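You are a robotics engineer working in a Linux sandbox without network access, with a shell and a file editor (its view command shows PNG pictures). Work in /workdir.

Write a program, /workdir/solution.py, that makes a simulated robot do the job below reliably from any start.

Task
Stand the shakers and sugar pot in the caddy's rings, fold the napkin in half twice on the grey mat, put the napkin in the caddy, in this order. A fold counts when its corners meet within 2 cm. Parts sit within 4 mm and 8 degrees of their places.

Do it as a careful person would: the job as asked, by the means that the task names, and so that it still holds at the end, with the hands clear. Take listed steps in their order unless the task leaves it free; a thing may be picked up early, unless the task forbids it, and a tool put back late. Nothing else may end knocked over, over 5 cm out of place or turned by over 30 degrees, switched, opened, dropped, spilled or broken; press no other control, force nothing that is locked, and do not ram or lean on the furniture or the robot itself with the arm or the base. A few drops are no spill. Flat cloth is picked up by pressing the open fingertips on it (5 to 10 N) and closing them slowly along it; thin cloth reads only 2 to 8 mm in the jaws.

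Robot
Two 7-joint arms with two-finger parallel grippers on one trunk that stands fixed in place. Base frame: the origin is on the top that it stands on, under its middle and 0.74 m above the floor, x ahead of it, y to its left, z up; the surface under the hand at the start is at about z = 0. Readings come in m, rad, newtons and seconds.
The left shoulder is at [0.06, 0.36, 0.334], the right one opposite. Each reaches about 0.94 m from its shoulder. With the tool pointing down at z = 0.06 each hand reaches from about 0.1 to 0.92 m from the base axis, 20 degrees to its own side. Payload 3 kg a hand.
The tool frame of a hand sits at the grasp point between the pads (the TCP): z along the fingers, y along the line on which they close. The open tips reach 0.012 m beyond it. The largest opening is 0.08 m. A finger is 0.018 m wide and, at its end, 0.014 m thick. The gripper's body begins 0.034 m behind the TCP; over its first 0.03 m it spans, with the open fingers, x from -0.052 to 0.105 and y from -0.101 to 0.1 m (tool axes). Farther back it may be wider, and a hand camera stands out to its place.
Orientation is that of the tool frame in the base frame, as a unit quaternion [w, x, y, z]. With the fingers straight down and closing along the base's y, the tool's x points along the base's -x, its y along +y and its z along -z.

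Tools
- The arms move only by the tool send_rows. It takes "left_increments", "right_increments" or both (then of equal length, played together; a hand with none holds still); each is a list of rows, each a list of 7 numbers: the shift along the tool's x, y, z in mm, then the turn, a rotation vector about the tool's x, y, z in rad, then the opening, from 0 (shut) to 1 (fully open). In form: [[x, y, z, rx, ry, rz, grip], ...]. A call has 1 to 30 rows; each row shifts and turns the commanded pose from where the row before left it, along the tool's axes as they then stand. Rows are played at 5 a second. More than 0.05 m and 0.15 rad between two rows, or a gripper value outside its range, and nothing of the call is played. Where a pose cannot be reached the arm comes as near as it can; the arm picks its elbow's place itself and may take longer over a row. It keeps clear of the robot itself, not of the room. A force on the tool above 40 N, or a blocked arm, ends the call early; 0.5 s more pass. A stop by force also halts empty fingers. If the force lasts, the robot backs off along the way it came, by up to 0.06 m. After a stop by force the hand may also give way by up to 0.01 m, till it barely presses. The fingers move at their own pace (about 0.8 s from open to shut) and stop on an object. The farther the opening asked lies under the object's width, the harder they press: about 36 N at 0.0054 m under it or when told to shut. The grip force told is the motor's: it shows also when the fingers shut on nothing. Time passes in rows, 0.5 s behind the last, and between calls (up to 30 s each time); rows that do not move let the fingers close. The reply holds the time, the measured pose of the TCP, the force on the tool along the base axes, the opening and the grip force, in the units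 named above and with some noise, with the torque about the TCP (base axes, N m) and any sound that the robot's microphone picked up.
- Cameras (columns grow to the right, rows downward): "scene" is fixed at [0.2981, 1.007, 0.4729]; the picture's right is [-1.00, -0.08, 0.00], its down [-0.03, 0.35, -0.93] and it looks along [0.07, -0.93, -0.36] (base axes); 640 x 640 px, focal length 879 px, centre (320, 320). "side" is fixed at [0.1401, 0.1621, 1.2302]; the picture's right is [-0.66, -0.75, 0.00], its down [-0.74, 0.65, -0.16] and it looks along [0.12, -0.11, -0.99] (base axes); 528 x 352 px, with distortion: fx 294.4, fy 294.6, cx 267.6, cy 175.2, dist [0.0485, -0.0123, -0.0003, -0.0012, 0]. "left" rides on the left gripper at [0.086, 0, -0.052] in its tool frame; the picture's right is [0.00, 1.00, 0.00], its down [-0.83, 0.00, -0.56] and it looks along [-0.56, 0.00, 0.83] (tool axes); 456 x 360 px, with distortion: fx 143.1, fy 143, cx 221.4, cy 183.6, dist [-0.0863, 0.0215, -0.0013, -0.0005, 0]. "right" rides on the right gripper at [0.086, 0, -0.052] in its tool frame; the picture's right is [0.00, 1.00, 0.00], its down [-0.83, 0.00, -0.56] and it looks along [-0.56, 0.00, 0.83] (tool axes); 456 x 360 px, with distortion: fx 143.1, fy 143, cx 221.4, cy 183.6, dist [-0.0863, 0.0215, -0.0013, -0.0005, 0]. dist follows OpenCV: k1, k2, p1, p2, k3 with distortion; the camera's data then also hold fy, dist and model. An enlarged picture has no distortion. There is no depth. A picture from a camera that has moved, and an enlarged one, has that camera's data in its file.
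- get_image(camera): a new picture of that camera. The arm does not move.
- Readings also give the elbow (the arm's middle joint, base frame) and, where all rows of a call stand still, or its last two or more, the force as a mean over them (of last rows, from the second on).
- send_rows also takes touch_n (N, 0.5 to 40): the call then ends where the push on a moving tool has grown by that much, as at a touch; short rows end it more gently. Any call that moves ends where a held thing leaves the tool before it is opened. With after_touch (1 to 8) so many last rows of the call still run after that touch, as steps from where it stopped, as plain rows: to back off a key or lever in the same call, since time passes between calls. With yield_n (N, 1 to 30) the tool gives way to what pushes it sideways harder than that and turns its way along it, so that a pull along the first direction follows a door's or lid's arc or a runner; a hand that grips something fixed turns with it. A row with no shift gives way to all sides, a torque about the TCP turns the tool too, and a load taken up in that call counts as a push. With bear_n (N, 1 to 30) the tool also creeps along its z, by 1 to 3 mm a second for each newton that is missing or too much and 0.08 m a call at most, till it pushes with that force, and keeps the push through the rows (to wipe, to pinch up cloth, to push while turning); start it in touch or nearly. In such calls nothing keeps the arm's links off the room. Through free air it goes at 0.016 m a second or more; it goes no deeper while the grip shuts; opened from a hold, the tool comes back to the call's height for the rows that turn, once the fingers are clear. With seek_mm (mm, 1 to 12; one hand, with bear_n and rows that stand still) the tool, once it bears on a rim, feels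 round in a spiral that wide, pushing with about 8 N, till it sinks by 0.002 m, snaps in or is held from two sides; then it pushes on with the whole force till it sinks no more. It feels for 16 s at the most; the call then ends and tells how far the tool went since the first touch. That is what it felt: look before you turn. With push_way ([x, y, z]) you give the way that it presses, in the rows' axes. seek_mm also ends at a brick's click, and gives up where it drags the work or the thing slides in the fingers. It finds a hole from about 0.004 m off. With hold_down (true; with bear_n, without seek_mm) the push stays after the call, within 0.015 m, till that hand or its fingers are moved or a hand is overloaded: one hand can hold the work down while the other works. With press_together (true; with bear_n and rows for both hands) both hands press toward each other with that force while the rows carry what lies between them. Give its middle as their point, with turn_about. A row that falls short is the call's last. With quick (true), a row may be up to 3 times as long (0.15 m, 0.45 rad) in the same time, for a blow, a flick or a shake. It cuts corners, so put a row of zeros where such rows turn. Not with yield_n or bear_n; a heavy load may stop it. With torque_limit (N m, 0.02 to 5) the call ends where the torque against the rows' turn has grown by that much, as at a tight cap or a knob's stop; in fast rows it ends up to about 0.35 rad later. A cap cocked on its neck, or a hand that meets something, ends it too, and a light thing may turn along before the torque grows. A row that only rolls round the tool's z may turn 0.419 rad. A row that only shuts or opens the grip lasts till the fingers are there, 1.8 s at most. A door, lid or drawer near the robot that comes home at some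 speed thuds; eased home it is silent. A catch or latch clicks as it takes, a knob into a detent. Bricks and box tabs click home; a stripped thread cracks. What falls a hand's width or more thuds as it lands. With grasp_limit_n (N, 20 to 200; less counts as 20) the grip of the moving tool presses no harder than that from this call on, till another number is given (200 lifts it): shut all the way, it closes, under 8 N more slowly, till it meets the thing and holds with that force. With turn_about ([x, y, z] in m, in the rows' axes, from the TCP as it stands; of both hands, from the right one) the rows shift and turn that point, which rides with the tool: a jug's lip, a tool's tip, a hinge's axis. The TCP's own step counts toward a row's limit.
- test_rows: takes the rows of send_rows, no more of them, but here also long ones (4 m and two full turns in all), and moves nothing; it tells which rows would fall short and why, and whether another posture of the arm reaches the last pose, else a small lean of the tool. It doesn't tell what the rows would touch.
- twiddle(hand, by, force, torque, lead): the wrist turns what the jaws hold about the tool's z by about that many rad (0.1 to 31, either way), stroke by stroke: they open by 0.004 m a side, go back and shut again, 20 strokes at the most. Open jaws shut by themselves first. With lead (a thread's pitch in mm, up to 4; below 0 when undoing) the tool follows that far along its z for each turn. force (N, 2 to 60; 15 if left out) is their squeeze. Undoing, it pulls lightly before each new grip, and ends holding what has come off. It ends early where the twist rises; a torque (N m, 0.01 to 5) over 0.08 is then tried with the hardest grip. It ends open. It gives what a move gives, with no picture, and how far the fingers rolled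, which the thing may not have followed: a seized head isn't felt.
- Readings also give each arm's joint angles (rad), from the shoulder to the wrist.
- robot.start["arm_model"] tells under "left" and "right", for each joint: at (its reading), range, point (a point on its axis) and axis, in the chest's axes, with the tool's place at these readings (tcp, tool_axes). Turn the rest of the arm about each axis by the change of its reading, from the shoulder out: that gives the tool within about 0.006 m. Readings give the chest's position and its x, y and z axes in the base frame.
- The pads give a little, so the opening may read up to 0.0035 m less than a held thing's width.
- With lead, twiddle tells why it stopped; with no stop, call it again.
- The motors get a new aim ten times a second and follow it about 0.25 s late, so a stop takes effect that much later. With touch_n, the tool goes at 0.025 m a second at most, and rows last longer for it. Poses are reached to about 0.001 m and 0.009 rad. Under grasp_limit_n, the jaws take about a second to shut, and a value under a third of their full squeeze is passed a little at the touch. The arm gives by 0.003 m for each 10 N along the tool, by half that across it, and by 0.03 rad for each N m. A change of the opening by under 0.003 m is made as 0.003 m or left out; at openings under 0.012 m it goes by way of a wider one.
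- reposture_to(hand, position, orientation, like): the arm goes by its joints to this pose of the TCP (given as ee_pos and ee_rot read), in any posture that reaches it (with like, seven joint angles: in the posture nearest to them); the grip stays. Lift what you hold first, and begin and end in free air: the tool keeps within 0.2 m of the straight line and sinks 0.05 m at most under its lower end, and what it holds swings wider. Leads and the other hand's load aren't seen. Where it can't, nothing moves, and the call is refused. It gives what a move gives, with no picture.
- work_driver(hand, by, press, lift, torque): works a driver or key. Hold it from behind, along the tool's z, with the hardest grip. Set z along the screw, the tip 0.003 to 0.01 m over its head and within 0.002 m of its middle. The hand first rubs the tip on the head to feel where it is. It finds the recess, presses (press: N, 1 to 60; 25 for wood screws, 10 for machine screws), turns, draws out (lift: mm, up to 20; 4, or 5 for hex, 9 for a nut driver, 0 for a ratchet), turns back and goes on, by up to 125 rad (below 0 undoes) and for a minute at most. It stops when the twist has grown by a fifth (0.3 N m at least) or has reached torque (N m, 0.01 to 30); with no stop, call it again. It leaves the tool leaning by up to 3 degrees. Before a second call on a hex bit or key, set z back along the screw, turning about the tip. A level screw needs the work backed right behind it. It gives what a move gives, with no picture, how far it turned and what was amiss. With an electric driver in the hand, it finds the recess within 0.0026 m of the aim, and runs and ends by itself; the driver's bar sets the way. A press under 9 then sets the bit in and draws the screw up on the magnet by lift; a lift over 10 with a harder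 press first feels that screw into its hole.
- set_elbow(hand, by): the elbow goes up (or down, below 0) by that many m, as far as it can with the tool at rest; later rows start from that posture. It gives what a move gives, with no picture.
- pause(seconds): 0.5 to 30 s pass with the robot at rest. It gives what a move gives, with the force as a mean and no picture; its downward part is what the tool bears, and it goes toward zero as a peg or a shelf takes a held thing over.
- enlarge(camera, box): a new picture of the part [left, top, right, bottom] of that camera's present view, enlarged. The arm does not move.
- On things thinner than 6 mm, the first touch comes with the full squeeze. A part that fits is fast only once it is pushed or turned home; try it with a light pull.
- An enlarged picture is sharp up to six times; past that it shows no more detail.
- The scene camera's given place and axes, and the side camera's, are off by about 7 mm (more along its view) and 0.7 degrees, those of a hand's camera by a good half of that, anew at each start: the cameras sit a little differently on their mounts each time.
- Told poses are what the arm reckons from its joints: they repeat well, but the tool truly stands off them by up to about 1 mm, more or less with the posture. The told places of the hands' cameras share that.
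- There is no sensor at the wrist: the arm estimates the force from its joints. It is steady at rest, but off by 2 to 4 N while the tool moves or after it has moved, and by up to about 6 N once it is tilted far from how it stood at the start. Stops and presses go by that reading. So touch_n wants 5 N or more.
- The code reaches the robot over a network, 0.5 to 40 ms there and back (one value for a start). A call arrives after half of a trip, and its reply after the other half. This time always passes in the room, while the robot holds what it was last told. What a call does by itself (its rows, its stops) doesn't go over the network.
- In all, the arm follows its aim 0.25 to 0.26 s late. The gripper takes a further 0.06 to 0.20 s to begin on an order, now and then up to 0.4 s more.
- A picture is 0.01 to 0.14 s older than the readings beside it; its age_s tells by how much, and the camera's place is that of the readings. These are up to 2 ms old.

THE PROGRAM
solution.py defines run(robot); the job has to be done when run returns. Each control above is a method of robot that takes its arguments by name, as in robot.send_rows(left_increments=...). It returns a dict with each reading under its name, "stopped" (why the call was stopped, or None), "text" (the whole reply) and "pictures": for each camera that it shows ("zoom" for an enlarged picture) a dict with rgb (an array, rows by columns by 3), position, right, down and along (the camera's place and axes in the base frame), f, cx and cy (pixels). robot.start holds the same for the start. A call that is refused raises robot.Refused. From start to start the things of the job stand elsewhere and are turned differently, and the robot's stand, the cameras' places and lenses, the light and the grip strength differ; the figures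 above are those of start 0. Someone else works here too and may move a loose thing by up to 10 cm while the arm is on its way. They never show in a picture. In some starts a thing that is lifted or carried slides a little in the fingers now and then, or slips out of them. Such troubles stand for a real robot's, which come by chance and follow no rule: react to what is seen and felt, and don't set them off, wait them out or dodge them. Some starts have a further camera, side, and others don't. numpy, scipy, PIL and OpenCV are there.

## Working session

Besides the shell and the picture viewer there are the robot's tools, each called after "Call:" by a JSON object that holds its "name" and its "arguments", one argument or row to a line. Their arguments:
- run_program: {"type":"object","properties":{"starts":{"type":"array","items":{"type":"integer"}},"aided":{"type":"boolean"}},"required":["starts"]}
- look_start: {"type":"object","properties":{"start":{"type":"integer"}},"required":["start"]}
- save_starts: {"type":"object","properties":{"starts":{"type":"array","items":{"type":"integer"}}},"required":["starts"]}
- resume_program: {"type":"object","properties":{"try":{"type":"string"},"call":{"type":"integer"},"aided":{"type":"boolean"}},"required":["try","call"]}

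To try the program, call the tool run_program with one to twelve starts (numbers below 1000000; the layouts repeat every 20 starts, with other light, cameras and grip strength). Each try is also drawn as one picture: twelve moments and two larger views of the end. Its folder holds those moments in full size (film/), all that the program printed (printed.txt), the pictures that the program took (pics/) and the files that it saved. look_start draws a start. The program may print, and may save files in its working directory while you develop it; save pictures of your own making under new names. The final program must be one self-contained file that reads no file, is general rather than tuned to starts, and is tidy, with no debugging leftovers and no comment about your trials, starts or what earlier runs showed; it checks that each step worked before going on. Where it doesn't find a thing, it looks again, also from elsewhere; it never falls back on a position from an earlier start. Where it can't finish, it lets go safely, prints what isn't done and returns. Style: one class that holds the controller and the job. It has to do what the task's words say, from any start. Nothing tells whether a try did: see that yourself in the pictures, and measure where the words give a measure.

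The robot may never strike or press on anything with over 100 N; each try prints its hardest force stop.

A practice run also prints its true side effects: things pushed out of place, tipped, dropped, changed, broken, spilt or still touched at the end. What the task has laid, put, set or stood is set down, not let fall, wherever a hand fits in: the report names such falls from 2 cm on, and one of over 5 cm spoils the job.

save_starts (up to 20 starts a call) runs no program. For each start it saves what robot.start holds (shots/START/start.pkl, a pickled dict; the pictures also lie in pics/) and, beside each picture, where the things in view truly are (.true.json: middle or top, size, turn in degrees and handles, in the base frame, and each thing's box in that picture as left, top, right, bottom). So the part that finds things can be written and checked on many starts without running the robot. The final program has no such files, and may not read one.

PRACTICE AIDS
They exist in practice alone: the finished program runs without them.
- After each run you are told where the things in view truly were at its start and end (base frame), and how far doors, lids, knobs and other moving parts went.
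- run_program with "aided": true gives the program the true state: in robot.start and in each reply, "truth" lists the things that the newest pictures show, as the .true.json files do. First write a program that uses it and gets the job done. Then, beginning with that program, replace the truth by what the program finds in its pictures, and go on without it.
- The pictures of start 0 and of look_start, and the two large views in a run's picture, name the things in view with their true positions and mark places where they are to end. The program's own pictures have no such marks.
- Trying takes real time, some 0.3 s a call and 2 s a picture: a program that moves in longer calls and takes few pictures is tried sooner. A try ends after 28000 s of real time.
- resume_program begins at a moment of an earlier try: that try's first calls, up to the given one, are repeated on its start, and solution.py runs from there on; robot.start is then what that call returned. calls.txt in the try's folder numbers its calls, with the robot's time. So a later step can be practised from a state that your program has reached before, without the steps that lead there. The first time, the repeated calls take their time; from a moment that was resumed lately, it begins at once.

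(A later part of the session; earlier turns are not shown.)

```bash
cd /workdir; cat src/00_head.py src/10_geom.py src/20_pics.py src/40_napkin.py src/45_hand.py
```

```text
"""Set the caddy: shakers and sugar pot into their rings, then the napkin, folded twice, into the tray."""
from collections import namedtuple

import cv2
import numpy as np
from scipy import ndimage
from scipy.optimize import least_squares, minimize
from scipy.spatial.transform import Rotation

HANDS = ("left", "right")
UP = np.array([0.0, 0.0, 1.0])


# ---------------------------------------------------------------- geometry

def unit(v):
    v = np.asarray(v, float)
    return v / (np.linalg.norm(v, axis=-1, keepdims=True) + 1e-12)


def length(v):
    return float(np.linalg.norm(v))


def heading(v):
    return float(np.arctan2(v[1], v[0]))


def direction(angle):
    return np.stack([np.cos(angle), np.sin(angle)], -1)


def left_of(v):
    return np.array([-v[1], v[0]])


def wrap(angle):
    return (angle + np.pi) % (2 * np.pi) - np.pi


def at(xy, z):
    """Points of the plane, put at a height."""
    xy = np.asarray(xy, float)[..., :2]
    return np.concatenate([xy, np.broadcast_to(z, xy.shape[:-1])[..., None]], -1)


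def pointing_down(yaw=0.0, pitch=0.0):
    """Tool orientation; its back faces yaw (the camera the other way) and the wrist leans back by pitch."""
    return Rotation.from_euler("ZY", [yaw, pitch]) * Rotation.from_matrix(np.diag([-1.0, 1.0, -1.0]))


def leaning(rot, angle, toward):
    """The same tool orientation with the wrist leant toward a level direction."""
    return Rotation.from_rotvec(angle * at(left_of(unit(toward)), 0.0)) * rot


def in_frame(frame, local):
    """Base-frame place of points given in a level frame (x, y, angle)."""
    along = direction(frame[2])
    local = np.asarray(local, float)
    return frame[:2] + local[..., :1] * along + local[..., 1:] * left_of(along)


def turned(v, angle):
    return in_frame(np.array([0.0, 0.0, angle]), v)


def rectangle(box):
    """Corners, anticlockwise, of (x, y, angle, length, width)."""
    along = direction(box[2])
    signs = np.array([[-1, -1], [1, -1], [1, 1], [-1, 1]]) / 2
    return np.array(box[:2]) + signs[:, :1] * box[3] * along + signs[:, 1:] * box[4] * left_of(along)


def bounding_box(points):
    """Smallest (x, y, angle, length, width) round some points, with the angle nearest to the base's x."""
    centre, size, angle = cv2.minAreaRect(np.float32(points) * 1000)
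    quarters = round(angle / 90)
    size = size[::-1] if quarters % 2 else size
    return np.array([centre[0] / 1000, centre[1] / 1000, np.radians(angle - 90 * quarters),
                     size[0] / 1000, size[1] / 1000])


# ---------------------------------------------------------------- pictures

def make_view(picture, mount=np.zeros(6)):
    """A picture with its camera, corrected by the mount's error (shift, turn) in the camera's own axes."""
    axes = np.array([picture["right"], picture["down"], picture["along"]], float).T
    return {"picture": picture, "rgb": np.float32(picture["rgb"]), "f": picture["f"],
            "centre": np.array([picture["cx"], picture["cy"]]) - 0.5,
            "eye": np.array(picture["position"]) + axes @ mount[:3],
            "axes": axes @ Rotation.from_rotvec(mount[3:]).as_matrix()}


def project(view, points):
    local = (points - view["eye"]) @ view["axes"]
    return view["f"] * local[..., :2] / np.maximum(local[..., 2:], 1e-4) + view["centre"]


def on_plane(view, pixels, z=0.0):
    rays = at((pixels - view["centre"]) / view["f"], 1.0) @ view["axes"].T
    return (view["eye"] + rays * ((z - view["eye"][2]) / rays[..., 2:]))[..., :2]


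def sample(image, pixels):
    """The picture's values at any array of pixel places; NaN outside of it."""
    flat = np.float32(np.clip(pixels, -1e4, 1e4)).reshape(-1, 2)
    padded = np.concatenate([flat, np.zeros((-len(flat) % 1024, 2), np.float32)]).reshape(-1, 1024, 2)
    values = cv2.remap(image, padded, None, cv2.INTER_LINEAR, borderMode=cv2.BORDER_CONSTANT,
                       borderValue=(np.nan,) * 4)
    return values.reshape((-1,) + image.shape[2:])[:len(flat)].reshape(pixels.shape[:-1] + image.shape[2:])


def floor_grid(low, high, cell):
    return np.stack(np.meshgrid(np.arange(low[0], high[0], cell), np.arange(low[1], high[1], cell),
                                indexing="ij"), -1)


def log_colour(view, blur):
    return np.log(cv2.GaussianBlur(view["rgb"], (0, 0), blur) + 6.0)


def largest_blob(mask):
    labels, count = ndimage.label(mask)
    if count == 0:
        return mask
    return labels == 1 + np.argmax(np.bincount(labels.ravel())[1:])


def disc(radius):
    return cv2.getStructuringElement(cv2.MORPH_ELLIPSE, (2 * radius + 1, 2 * radius + 1))


def opened(mask, radius):
    return cv2.morphologyEx(np.uint8(mask), cv2.MORPH_OPEN, disc(radius)) > 0


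def closed(mask, radius):
    return cv2.morphologyEx(np.uint8(mask), cv2.MORPH_CLOSE, disc(radius)) > 0


def steps_across(view, image, points, normals, reach, least):
    """Pixels where the image rises most steeply near 3D points along their normals, and which were found."""
    offsets = np.arange(-reach, reach + 1e-6, 0.0005)
    profiles = sample(image, project(view, points[:, None] + offsets[:, None] * normals[:, None]))
    slopes = np.nan_to_num(profiles[:, 4:] - profiles[:, :-4])
    best = np.clip(np.argmax(slopes, 1), 1, slopes.shape[1] - 2)
    before, peak, after = (slopes[np.arange(len(best)), best + k] for k in (-1, 0, 1))
    shift = np.clip((after - before) / (2 * (2 * peak - before - after) + 1e-9), -1, 1)
    found = (peak > least) & (peak >= np.maximum(before, after))
    return project(view, points + (offsets[best + 2] + 0.0005 * shift)[:, None] * normals), found


# ---------------------------------------------------------------- the mat, and the cameras' mounts

def find_mat(view):
    """The big patch that is bluer than the table, as a box; None if there is none."""
    grid = floor_grid((0.0, -0.8), (0.85, 0.3), 0.003)
    colour = sample(log_colour(view, 1.5), project(view, at(grid, 0.0)))
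    blue, green = colour[..., 2] - colour[..., 0], colour[..., 1] - (colour[..., 0] + colour[..., 2]) / 2
    plain = (np.abs(blue) < 0.45) & (np.abs(green) < 0.16)
    if plain.sum() < 5000:
        return None
    level = cv2.threshold(np.uint8((blue[plain] + 0.5) * 255), 0, 255, cv2.THRESH_OTSU)[0] / 255 - 0.5
    blob = largest_blob(opened(closed(plain & (blue > level), 2), 12))
    if blob.sum() < 5000:
        return None
    box = bounding_box(grid[blob])
    return box if blob.sum() * 0.003 ** 2 > 0.7 * box[3] * box[4] else None


def fit_mounts(pictures, mat):
    """Fit the mat's box and each hand camera's mount to the mat's edges in (hand, picture) pairs."""
    def mount(x, hand):
        return x[5:11] if hand == "left" else x[11:17]

    def sides(box):
        corners = rectangle(box)
        edges = np.roll(corners, -1, 0) - corners
        return corners, edges, unit(edges[:, ::-1] * [1, -1])

    def misses(x, seen):
        corners, _, normals = sides(x[:5])
        off = [((on_plane(make_view(picture, mount(x, hand)), pixels) - corners[side]) * normals[side]).sum(1)
               for hand, picture, pixels, side in seen]
        return np.concatenate(off + [x[5:] * np.tile([0.05] * 3 + [0.03] * 3, 2)]) * 1000

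    x = np.r_[mat, np.zeros(12)]
    side = np.repeat(np.arange(4), 40)
    part = np.tile(np.linspace(0.04, 0.96, 40), 4)[:, None]
    for reach in (0.03, 0.01, 0.004):
        corners, edges, normals = sides(x[:5])
        seen = []
        for hand, picture in pictures:
            view = make_view(picture, mount(x, hand))
            grey = cv2.GaussianBlur(view["rgb"].mean(2), (0, 0), 0.8)
            pixels, found = steps_across(view, grey, at(corners[side] + part * edges[side], 0.0),
                                         at(normals[side], 0.0), reach, 8.0)
            seen.append((hand, {**picture, "rgb": 0}, pixels[found], side[found]))
        x = least_squares(misses, x, args=(seen,), loss="soft_l1" if reach > 0.02 else "cauchy",
                          f_scale=reach * 120, x_scale=0.003, max_nfev=25).x
    share = np.sum(np.abs(misses(x, seen)[:-12]) < 1.0) / (len(side) * len(pictures))
    return x[:5], {hand: mount(x, hand) for hand in HANDS}, share


# ---------------------------------------------------------------- the napkin

def cloth_mask(view):
    """The pixels that have the napkin's yellow."""
    tint = tints(view, 0.7)
    return (tint[..., 1] > 0.42) & (tint[..., 0] < 0.1 + 0.2 * tint[..., 1])


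def hide_caddy(view, mask, caddy):
    """A mask without the pixels that the caddy's rings and walls cover, or their mirror image in its floor."""
    mask, side = np.uint8(mask), 2 * TRAY_HALF + 0.006
    boxes = [(*in_frame(caddy, (-0.145, 0.0)), caddy[2], 0.072, 0.212)]
    boxes += [(*caddy[:2] + (TRAY_HALF - TRAY_WALL / 2) * direction(angle), angle, TRAY_WALL + 0.006, side)
              for angle in caddy[2] + np.arange(4) * np.pi / 2]
    for box in boxes:
        corners = np.concatenate([at(rectangle(box), z) for z in (2 * CADDY_FLOOR - CADDY_TOP, CADDY_TOP)])
        cv2.fillConvexPoly(mask, cv2.convexHull(np.int32(project(view, corners).round().clip(-5000, 5000))), 0)
    return mask > 0


def outline_of(view, mask, z):
    """The rim of the largest patch of a mask, laid on a level plane: anticlockwise, a point to the millimetre."""
    patch = largest_blob(opened(closed(mask, 1), 1))
    if patch.sum() < 300:
        return None
    fine = cv2.resize(cv2.GaussianBlur(np.float32(patch), (0, 0), 0.7), None, fx=2, fy=2) > 0.5
    rim = max(cv2.findContours(np.uint8(fine), cv2.RETR_EXTERNAL, cv2.CHAIN_APPROX_NONE)[0], key=len)[:, 0]
    rim = on_plane(view, ndimage.gaussian_filter1d(rim / 2 - 0.25, 1.5, axis=0, mode="wrap"), z)
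    rim = rim if cv2.contourArea(np.float32(rim), True) > 0 else rim[::-1]
    along = np.r_[0.0, np.cumsum(np.linalg.norm(np.diff(rim, axis=0), axis=1))]
    return np.stack([np.interp(np.arange(0, along[-1], 0.001), along, axis) for axis in rim.T], 1)


def area_of(outline):
    return cv2.contourArea(np.float32(outline))


def corners_of(outline):
    """The outline's sharp points and blunt extremes, each with its inward direction and how like a corner it is."""
    def bend(span):
        ahead, behind = np.roll(outline, -span, 0) - outline, outline - np.roll(outline, span, 0)
        return wrap(np.arctan2(*ahead.T[::-1]) - np.arctan2(*behind.T[::-1]))

    def leg(index, way):
        points = outline[(index + way * np.arange(4, 26)) % len(outline)]
        return points.mean(0), unit(points[-6:].mean(0) - points[:6].mean(0))

    sharpness = bend(10) + bend(24)
    hull = cv2.convexHull(np.float32(outline))
    corners = []
    for index in np.flatnonzero((sharpness == ndimage.maximum_filter1d(sharpness, 50, mode="wrap")) & (sharpness > 1.3)):
        (a, ahead), (b, behind) = leg(index, 1), leg(index, -1)
        angle = np.arccos(np.clip(ahead @ behind, -1, 1))
        inward, point = unit(ahead + behind), outline[index]
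        blunt = 0.01
        if 0.6 < angle < 2.4:
            meet = a + np.linalg.solve(np.array([ahead, -behind]).T, b - a)[0] * ahead
            blunt = length(meet - point)
            point = meet if blunt < 0.004 else point
        sunk = max(0.0, cv2.pointPolygonTest(hull, tuple(point), True))
        flaws = np.array([(angle - np.pi / 2) / 0.6, (bend(45)[index] - np.pi / 2) / 0.9, blunt / 0.006, sunk / 0.02])
        if flaws @ flaws < 2.0:
            corners.append(Corner(point, inward, np.exp(-flaws @ flaws), index))
    for outward in direction(bounding_box(outline)[2] + np.array([1, 3, 5, 7]) * np.pi / 4):
        index = np.argmax(outline @ outward)
        if all(length(corner.point - outline[index]) > 0.035 for corner in corners):
            corners.append(Corner(outline[index], -outward, 0.0, index))
    return corners


def corner_toward(outline, outward):
    """Where the edges meet at the corner that lies farthest in a direction, whatever the tip itself does."""
    tip = np.argmax(outline @ outward)
    legs = [outline[(tip + way * np.arange(14, 60)) % len(outline)] for way in (1, -1)]
    ways = [unit(leg[-15:].mean(0) - leg[:15].mean(0)) for leg in legs]
    if abs(ways[0] @ ways[1]) > 0.6:
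        return outline[tip]
    reach = np.linalg.solve(np.array([ways[0], -ways[1]]).T, legs[1].mean(0) - legs[0].mean(0))[0]
    return legs[0].mean(0) + reach * ways[0]


def quadrangle(outline):
    """The corners of a folded napkin: near right, far right, far left, near left."""
    angle = bounding_box(outline)[2]
    return np.array([corner_toward(outline, direction(angle + k * np.pi / 4)) for k in (-3, -1, 1, 3)])


def sides_of(points):
    return np.linalg.norm(np.roll(points, -1, 0) - points, axis=1)


def is_flat(corners, share):
    """Whether the napkin lies open, with four good corners as far apart as they can be."""
    points = np.array([corner.point for corner in sorted(corners, key=lambda c: c.index) if corner.merit > 0.4])
    return share > 0.92 and len(points) == 4 and sides_of(points).min() > NAPKIN - 0.02


def is_folded(outline, folds):
    """Whether an outline is that of the napkin folded in half once or twice, with its corners together."""
    corners = quadrangle(outline)
    excess = sides_of(corners) - NAPKIN * np.array([1 / folds, 0.5] * 2)
    print("shape", folds, (corners * 1000).round().astype(int).tolist(), (excess * 1000).round(), round(area_of(outline) / area_of(corners), 3))
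    return -0.03 < excess.min() and excess.max() < 0.025 and abs(area_of(outline) / area_of(corners) - 1) < 0.1


def edge_offset(view, point, outward, z, reach=0.025):
    """How far beyond a point the cloth ends, over a finger's width; None if it doesn't end within reach."""
    out = np.arange(-reach, reach, 0.0005)
    band = point + out[:, None] * outward + np.linspace(-0.008, 0.008, 9)[:, None, None] * left_of(outward)
    cloth = sample(np.float32(cloth_mask(view)), project(view, at(band, z))) > 0.5
    ends = [out[np.flatnonzero(row)[-1]] for row in cloth if row.any() and not row[-1]]
    return float(np.median(ends)) if len(ends) > 4 else None


def shifted(grip, inward=0.0, along=0.0):
    return grip._replace(place=grip.place + inward * grip.inward + along * grip.along)


def back_to_back(grips):
    """Grips close together, with the hands' backs facing and their wrists leant apart as far as they need."""
    pitch = np.interp(length(grips["right"].place - grips["left"].place), (0.1, 0.16), (0.36, 0.2))
    return {hand: grip._replace(rotation=pointing_down(heading(grip.along), -pitch - more))
            for (hand, grip), more in zip(grips.items(), (0.02, -0.02))}


def short_edge_grips(ends, side, flap, margins, gap):
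    """Grips for the left and the right hand at the ends of a folded napkin's far (side 1) or near (-1) edge."""
    along = unit(ends[1] - ends[0])
    inward = -side * left_of(along)
    return back_to_back({hand: Grip(end + way * margin * along + flap * inward, inward, way * along, None, flap, margin, gap)
                         for hand, end, way, margin in zip(HANDS, ends, (1, -1), margins)})


def over_edge(grips, ends):
    """The same grips, moved so that the edge which they hold will end on a line between two points."""
    along, (left, right) = unit(ends[1] - ends[0]), grips.values()
    span = min(length(right.place - left.place), length(ends[1] - ends[0]) - left.margin - right.margin)
    middle = np.mean(ends, 0) + (left.margin - right.margin) / 2 * along
    return {hand: grip._replace(place=middle + way * span / 2 * along + grip.flap * left_of(along),
                                inward=-left_of(along), along=-way * along,
                                rotation=Rotation.from_euler("z", heading(-way * along) - heading(grip.along)) * grip.rotation)
            for (hand, grip), way in zip(grips.items(), (-1, 1))}


def waypoint(grip, ahead, z, opening=0.0, tilt=0.0):
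    """The hand some way inward of a grip, with its tips at a height and the inner one higher than the other by tilt."""
    height = TIP_HEIGHT + abs(grip.rotation.apply([0.008, 0.0, 0.0])[2]) + z
    lean = tilt / (max(opening, 0.02) + TIP_THICKNESS)
    return at(grip.place + ahead * grip.inward, height), leaning(grip.rotation, lean, -grip.inward), opening


def astride(grip, layers=1, part=1.0, z=0.0):
    """The waypoint with the inner fingertip pressed on the cloth, and the outer one a part of its gap away."""
    step = SQUASHED * layers * (grip.gap > grip.flap)
    return waypoint(grip, -part * grip.gap / 2, SQUASHED * layers - 0.4 * step - PRESS + z, part * grip.gap, step)


# ---------------------------------------------------------------- the hand's room

def hand_points(opening):
    """Points on the fingers, body, camera and wrist, in the tool frame."""
    def block(xs, ys, zs):
        return np.stack(np.meshgrid(xs, ys, zs), -1).reshape(-1, 3)

    across = np.linspace(-0.101, 0.101, 15)
    parts = [block((-0.009, 0.009), np.outer((-1, 1), (opening / 2, opening / 2 + thick)).ravel(), z)
             for z, thick in ((0.012, 0.014), (-0.011, 0.02), (-0.034, 0.028))]
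    parts += [block((-0.02, 0.0, 0.02), across, -0.034), block((-0.032, 0.032), across, (-0.05, -0.08, -0.11)),
              block(-0.052, (-0.02, 0.02), (-0.05, -0.085)),
              block((0.05, 0.07, 0.088, 0.105), (-0.015, 0.015), (-0.047, -0.066))]
    parts += [circle(np.zeros(2), 0.05, z, 10)[0] for z in (-0.12, -0.17, -0.22, -0.27)]
    return np.concatenate(parts)


def clearance(points, posts, fence):
    """Least distance of some points from upright posts (x, y, radius, bottom, top) and from the plane x = fence."""
    posts = np.asarray(posts, float)[:, None]
    beside = np.linalg.norm(points[:, :2] - posts[..., :2], axis=2) - posts[..., 2]
    above = np.maximum(points[:, 2] - posts[..., 4], posts[..., 3] - points[:, 2])
    return min(np.maximum(beside, above).min(), fence - points[:, 0].max())


def swept(points, poses):
    """Where points of the tool frame pass on the way through poses (position, rotation)."""
    passed = []
    for (a, first), (b, second) in zip(poses, poses[1:]):
        swing = (first.inv() * second).as_rotvec()
        for part in np.linspace(0, 1, 2 + int(length(b - a) / 0.015 + length(swing) / 0.15)):
            passed.append(a + part * (b - a) + (first * Rotation.from_rotvec(part * swing)).apply(points))
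    return np.concatenate(passed)


def backed_off(position, rotation, distance=0.1):
    return position - rotation.apply(distance * UP)


def yaw_of(rotation):
    return heading(rotation.apply([-1.0, 0.0, 0.0]))
```

```bash
cd /workdir; cat src/60_ctrl.py dev.py
```

```text
class CaddyJob:
    """The controller of the two arms and their cameras, and the steps of the job."""

    def __init__(self, robot):
        self.robot = robot
        self.reading = start = robot.start
        self.opening = {hand: FULL_OPENING for hand in HANDS}
        self.shoulder = {hand: np.add(start["arm_model"][hand]["point"][0], start["chest position"]) for hand in HANDS}
        self.lens = {hand: (start["pictures"][hand], *self.pose(hand)) for hand in HANDS}
        self.mount = {hand: np.zeros(6) for hand in HANDS}
        self.mat = self.caddy = self.napkin = None
        self.loose, self.held = [], []
        self.filled = set()
        self.folds = 0
        self.tried, self.stretched = [], False

    # ------------------------------------------------------------ moving

    def position(self, hand):
        return np.array(self.reading[hand + "_ee_pos"])

    def rotation(self, hand):
        return Rotation.from_quat(np.roll(self.reading[hand + "_ee_rot"], -1))

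    def width(self, hand):
        return self.reading[hand + "_grip_width"]

    def bearing(self, hand, place):
        """The direction in which a place lies from the hand's shoulder."""
        return heading(place[:2] - self.shoulder[hand][:2])

    def wrist_turn(self, hand, place, yaw):
        """How far the wrist is turned from the middle of its range with the hand's back facing yaw."""
        return wrap(yaw - self.bearing(hand, place) - WRIST_MIDDLE[hand])

    def reaches(self, hand, position, rotation):
        """A quick estimate of whether the arm can take a pose."""
        wrist = backed_off(position, rotation, 0.207) - self.shoulder[hand]
        turn = self.wrist_turn(hand, position, yaw_of(rotation))
        apart = length((position - self.shoulder[OTHER[hand]])[:2])
        return length(wrist) < 0.79 and length(wrist[:2]) > 0.33 and abs(turn) < WRIST_RANGE and apart > 0.26

    def rows_for(self, paths, step, turn):
        """Rows that take hands together through waypoints (position, rotation, opening), and where each row ends.

        None keeps a part of a waypoint as it was.
        """
        now = {hand: (*self.pose(hand), self.opening[hand]) for hand in paths}
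        rows, places = ({hand: [] for hand in paths} for _ in range(2))
        for leg in zip(*paths.values()):
            goal = {hand: [old if new is None else new for old, new in zip(now[hand], (*point, None, None))]
                    for hand, point in zip(paths, leg)}
            shift = {hand: goal[hand][0] - now[hand][0] for hand in paths}
            swing = {hand: (now[hand][1].inv() * goal[hand][1]).as_rotvec() for hand in paths}
            count = int(np.ceil(max(max(length(shift[hand]) / step, length(swing[hand]) / turn, 1) for hand in paths)))
            for hand in paths:
                for k, opening in enumerate(np.linspace(now[hand][2], goal[hand][2], count + 1)[1:]):
                    rotation = now[hand][1] * Rotation.from_rotvec(swing[hand] * k / count)
                    rows[hand].append([*rotation.inv().apply(shift[hand]) * 1000 / count, *swing[hand] / count,
                                       np.clip(opening / FULL_OPENING, 0, 1)])
                    places[hand].append(now[hand][0] + shift[hand] * (k + 1) / count)
            now = goal
        return {hand: np.array(rows[hand]) for hand in paths}, places

    def move(self, paths, step=0.045, turn=0.14, **options):
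        """Play waypoints. Returns whether an asked-for touch ended the move; any other stop is an error."""
        rows, places = self.rows_for(paths, step, turn)
        for first in range(0, len(next(iter(rows.values()))), 30):
            part = {hand: rows[hand][first:first + 30] for hand in paths}
            self.reading = self.robot.send_rows(**{hand + "_increments": part[hand].tolist() for hand in paths},
                                                **options)
            self.opening.update({hand: part[hand][-1, 6] * FULL_OPENING for hand in paths})
            stopped = self.reading["stopped"]
            if stopped and ("as was asked" in stopped or "seek_mm" in options):
                return True
            if stopped:
                raise RuntimeError(stopped)
            if any(length(self.position(hand) - places[hand][first:first + 30][-1]) > 0.012 for hand in paths):
                raise RuntimeError("an arm fell short of its aim")
        return False

    def route(self, hand, start, end, height):
        """Poses from one to another: up to a height, across with the wrist turning inside its range, and down."""
        shoulder = self.shoulder[hand]
        first, last = (at(position, max(position[2], height)) for position, _ in (start, end))
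        yaws = [self.bearing(hand, position) + WRIST_MIDDLE[hand] + self.wrist_turn(hand, position, yaw_of(rotation))
                for position, rotation in (start, end)]
        leans = [Rotation.from_euler("z", -yaw) * rotation for yaw, (_, rotation) in zip(yaws, (start, end))]
        halfway = Rotation.from_euler("z", np.mean(yaws)) * Rotation.concatenate(leans).mean()
        middle = (first + last) / 2 - shoulder
        middle[:2] *= max(1.0, min(0.42, *(length((p - shoulder)[:2]) for p in (first, last))) / length(middle[:2]))
        return [(first, start[1]), (shoulder + middle, halfway), (last, end[1]), end]

    def pose(self, hand):
        return self.position(hand), self.rotation(hand)

    def travel(self, hand, position, rotation, opening=None, height=CLEAR_HEIGHT, step=0.045):
        up, across, *down = self.route(hand, self.pose(hand), (position, rotation), height)
        self.move({hand: [up, (*across, opening), *down]}, step)

    def lower(self, hand, height, force=6):
        """Go straight down toward a height until the tool or its load touches; whether it did."""
        return self.move({hand: [(at(self.position(hand), height),)]}, touch_n=force)

    def feasible(self, paths):
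        rows, _ = self.rows_for(paths, 0.2, 0.6)
        reply = self.robot.test_rows(**{hand + "_increments": rows[hand].tolist() for hand in paths})
        return "fall short" not in reply["text"]

    def set_opening(self, openings, **options):
        self.move({hand: [(None, None, opening)] * 3 for hand, opening in openings.items()}, **options)

    def attempt(self, step, *arguments, **options):
        """Run a step; whether it went through without trouble."""
        try:
            step(*arguments, **options)
        except (RuntimeError, self.robot.Refused) as trouble:
            print(f"Trouble: {trouble}")
            return False
        return True

    def settle_at(self, hand, position, rotation, opening):
        """Go to a pose in free air and see to it that the elbow stands upright there."""
        there = (length(self.position(hand) - position) < 0.02
                 or self.attempt(self.travel, hand, position, rotation, opening))
        if not there or np.abs(self.reading[hand + "_joint angles"])[[2, 4]].max() > 0.3:
            turn = self.wrist_turn(hand, position, yaw_of(rotation)) + WRIST_MIDDLE[hand]
            mirror = -1.0 if hand == "left" else 1.0
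            self.reading = self.robot.reposture_to(
                hand=hand, position=position.tolist(), orientation=np.roll(rotation.as_quat(), 1).tolist(),
                like=[mirror * self.bearing(hand, position), 0.0, 0.0, 2.4, 0.0, 0.9, -mirror * turn])

    def park(self, hand):
        """Take a hand out of the other's way."""
        outward = 0.6 if hand == "left" else -0.6
        self.settle_at(hand, at(self.shoulder[hand][:2] + 0.38 * direction(outward), 0.3), pointing_down(outward),
                       FULL_OPENING)

    # ------------------------------------------------------------ looking

    def look(self, hand, centre, half, top=0.0):
        """An enlarged view, by a hand's camera, of the box round a place on the table."""
        picture, position, rotation = self.lens[hand]
        points = np.array([at(centre[:2] + half * np.array([x, y]), z)
                           for x in (-1, 0, 1) for y in (-1, 0, 1) for z in (0.0, top)])
        as_at_start = position + (rotation * self.rotation(hand).inv()).apply(points - self.position(hand))
        lens = make_view(picture)
        rays = np.clip((project(lens, as_at_start) - lens["centre"]) / lens["f"], -2, 2)
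        square = (rays ** 2).sum(1, keepdims=True)
        pixels = lens["centre"] + lens["f"] * rays * (1 + picture["dist"][0] * square + picture["dist"][1] * square ** 2)
        size = np.array(picture["rgb"].shape[1::-1])
        low = np.clip(pixels.min(0), 0, size - 40)
        box = np.r_[low, np.clip(pixels.max(0), low + 40, size)]
        zoom = self.robot.enlarge(camera=hand, box=box.astype(int).tolist())["pictures"]["zoom"]
        return make_view(zoom, self.mount[hand])

    def look_from_above(self, hand, centre, half, shift=(0.05, 0.0), yaw=0.0, pitch=0.3, top=0.0):
        self.travel(hand, at(centre[:2] + np.array(shift), 0.33), pointing_down(yaw, pitch), FULL_OPENING)
        return self.look(hand, centre, half, top)

    def find_workplace(self):
        """Find the mat, and learn from its edges how the hands' cameras sit on their mounts."""
        self.park("left")
        for centre in ((0.4, -0.25), (0.4, -0.05), (0.4, -0.45), (0.35, 0.1)):
            mat = find_mat(self.look_from_above("right", np.array(centre), 0.45))
            if mat is not None:
                break
        else:
            raise RuntimeError("the mat wasn't found")
        pictures = []
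        for hand, shift, yaw, pitch in (("right", (0.1, -0.11), 0.0, 0.45), ("right", (0.1, 0.13), 0.0, 0.35),
                                        ("right", (0.05, 0.08), np.pi / 2, 0.45), ("left", (0.02, 0.23), 0.0, 0.3),
                                        ("left", (0.02, 0.13), -np.pi / 2, 0.3)):
            if hand == "left":
                self.park("right")
            view = self.look_from_above(hand, mat, mat[3:] / 2 + 0.05, shift, yaw, pitch)
            pictures.append((hand, view["picture"]))
        self.mat, self.mount, share = fit_mounts(pictures, mat)
        if share < 0.4:
            raise RuntimeError("the mat's edges weren't seen clearly")
        self.park("left")


# ================= dev harness
import pickle, time, builtins, traceback, sys
np.set_printoptions(precision=4, suppress=True, linewidth=220)
_LOG = None
_R = None
def print(*a):
    global _LOG
    if _LOG is None: _LOG = open('log.txt', 'w')
    builtins.print('[%d %.0fs]' % (_R.n, _R.t), *a, file=_LOG, flush=True)
def say(*a): builtins.print(*a)
class Proxy:
    def __init__(s, robot):
        global _R
        _R = s; s.r = robot; s.start = robot.start; s.Refused = robot.Refused; s.n = 0; s.t = 0; s.truth = robot.start.get('truth'); s.job = None
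    def __getattr__(s, name):
        f = getattr(s.r, name)
        def call(**k):
            r = f(**k); s.n += 1; s.t = r.get('t', s.t)
            if r.get('truth'): s.truth = r['truth']
            if r.get('stopped') and 'limit' in r['stopped']: print('STOP', [(np.round(r[h+'_ft_force']).tolist(), np.round(r[h+'_ee_pos'],3).tolist(), r[h+'_grip_width'], np.round(r[h+'_joint angles'],2).tolist()) for h in HANDS if h in r['stopped']])
            if name != 'test_rows':
                extra = [l for l in r['text'].split('\n') if l and not l.startswith(('left_', 'right_', 'chest', 't:', 'left joints', 'right joints', 'stops so far', 'zoom', 'picture'))]
                if extra and name not in ('enlarge', 'get_image'): print('   >>', sys._getframe(2).f_code.co_name, ' | '.join(extra)[:230])
            elif 'fall short' in r['text']: print('   test', r['text'][:110])
            for cam, p in r.get('pictures', {}).items():
                j = s.job
                pickle.dump({**p, 'truth': r.get('truth'), 'hand': k.get('camera'), 'mount': j.mount.get(k.get('camera'), np.zeros(6)), 'mat': j.mat, 'caddy': j.caddy,
                             'poses': {h: (j.position(h), j.rotation(h).as_matrix(), j.width(h)) for h in HANDS}}, open('p%03d.pkl' % s.n, 'wb'))
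                print('   pic', k.get('camera'), sys._getframe(2).f_code.co_name, sys._getframe(1).f_code.co_name)
            return r
        return call
def begin(robot, state=None):
    """state: folder of an earlier try, when resuming"""
    P = Proxy(robot)
    if state:
        st = pickle.load(open(state + '/state.pkl', 'rb')); P.start = pickle.load(open(state + '/start.pkl', 'rb'))
    job = CaddyJob(P); P.job = job
    if state:
        job.__dict__.update(st); job.reading = P.pause(seconds=0.5)
        job.opening = {h: (job.width(h) if job.width(h) > 0.008 else 0.0) for h in HANDS}
    pickle.dump({k: v for k, v in P.start.items()}, open('start.pkl', 'wb'))
    return job
def keep(job):
    pickle.dump({k: v for k, v in job.__dict__.items() if k not in ('robot', 'reading', 'opening', 'lens')}, open('state.pkl', 'wb')); print('KEEP')
def guarded(f):
    def run(robot):
        try: f(robot)
        except Exception:
            print(traceback.format_exc()); say('EXC', traceback.format_exc().strip().split('\n')[-1][:110])
    return run
def trueK(job, tag, look=True):
    T = _R.r.get_image(camera='side').get('truth') if look else _R.truth
    if look: _R.n += 1
    for t in T or []:
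        if t['name'] == 'napkin':
            K = np.array(t['own_corners']); g = [round(length(K[i] - K[j]) * 1000) for i, j in ((0,1),(2,3),(0,3),(1,2),(0,2),(1,3))]
            print('K', tag, (K * 1000).round().astype(int).tolist(), 'open', t['lies_open'], 'top', t['top_z'], 'gaps', g); return K
def skip_things(job):
    job.find_workplace(); job.locate_caddy(); job.filled = {0, 1, 2}
def snap(job, point, half, cam='scene'):
    v = make_view(_R.start['pictures'][cam]); c = project(v, np.array(point, float)); r = v['f'] * half / length(point - v['eye'])
    size = np.array(v['rgb'].shape[1::-1]); box = np.r_[np.clip(c - r, 0, size - 20), np.clip(c + r, 20, size)]
    job.robot.enlarge(camera=cam, box=box.astype(int).tolist())
def between(job): return (job.position('left') + job.position('right')) / 2
def variant(first):
    import os
    return max(int(d[:3]) for d in os.listdir('/workdir/runs') if d[:3].isdigit() and os.path.exists('/workdir/runs/' + d + '/calls.txt')) + 1 - first
def layout(job):
    import json
    T = [t['centre'][:2] for t in _R.start['truth'] if t['name'] in ('shaker', 'sugar pot')]
    def d(k):
        S = [t['centre'][:2] for f in ('scene', 'left', 'right') for t in json.load(open('/workdir/shots/%d/pics/000_%s.true.json' % (k, f)))['things'] if t['name'] in ('shaker', 'sugar pot')]
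        return sum(min(length(np.subtract(a, b)) for b in S) for a in T)
    return min(range(20), key=d)
def both(job, tag, grips):
    for hand in grips: job.look(hand, job.position(hand)[:2], 0.06, 0.02)
    trueK(job, tag, False); print('tcp', [job.position(h).tolist() for h in HANDS])
```

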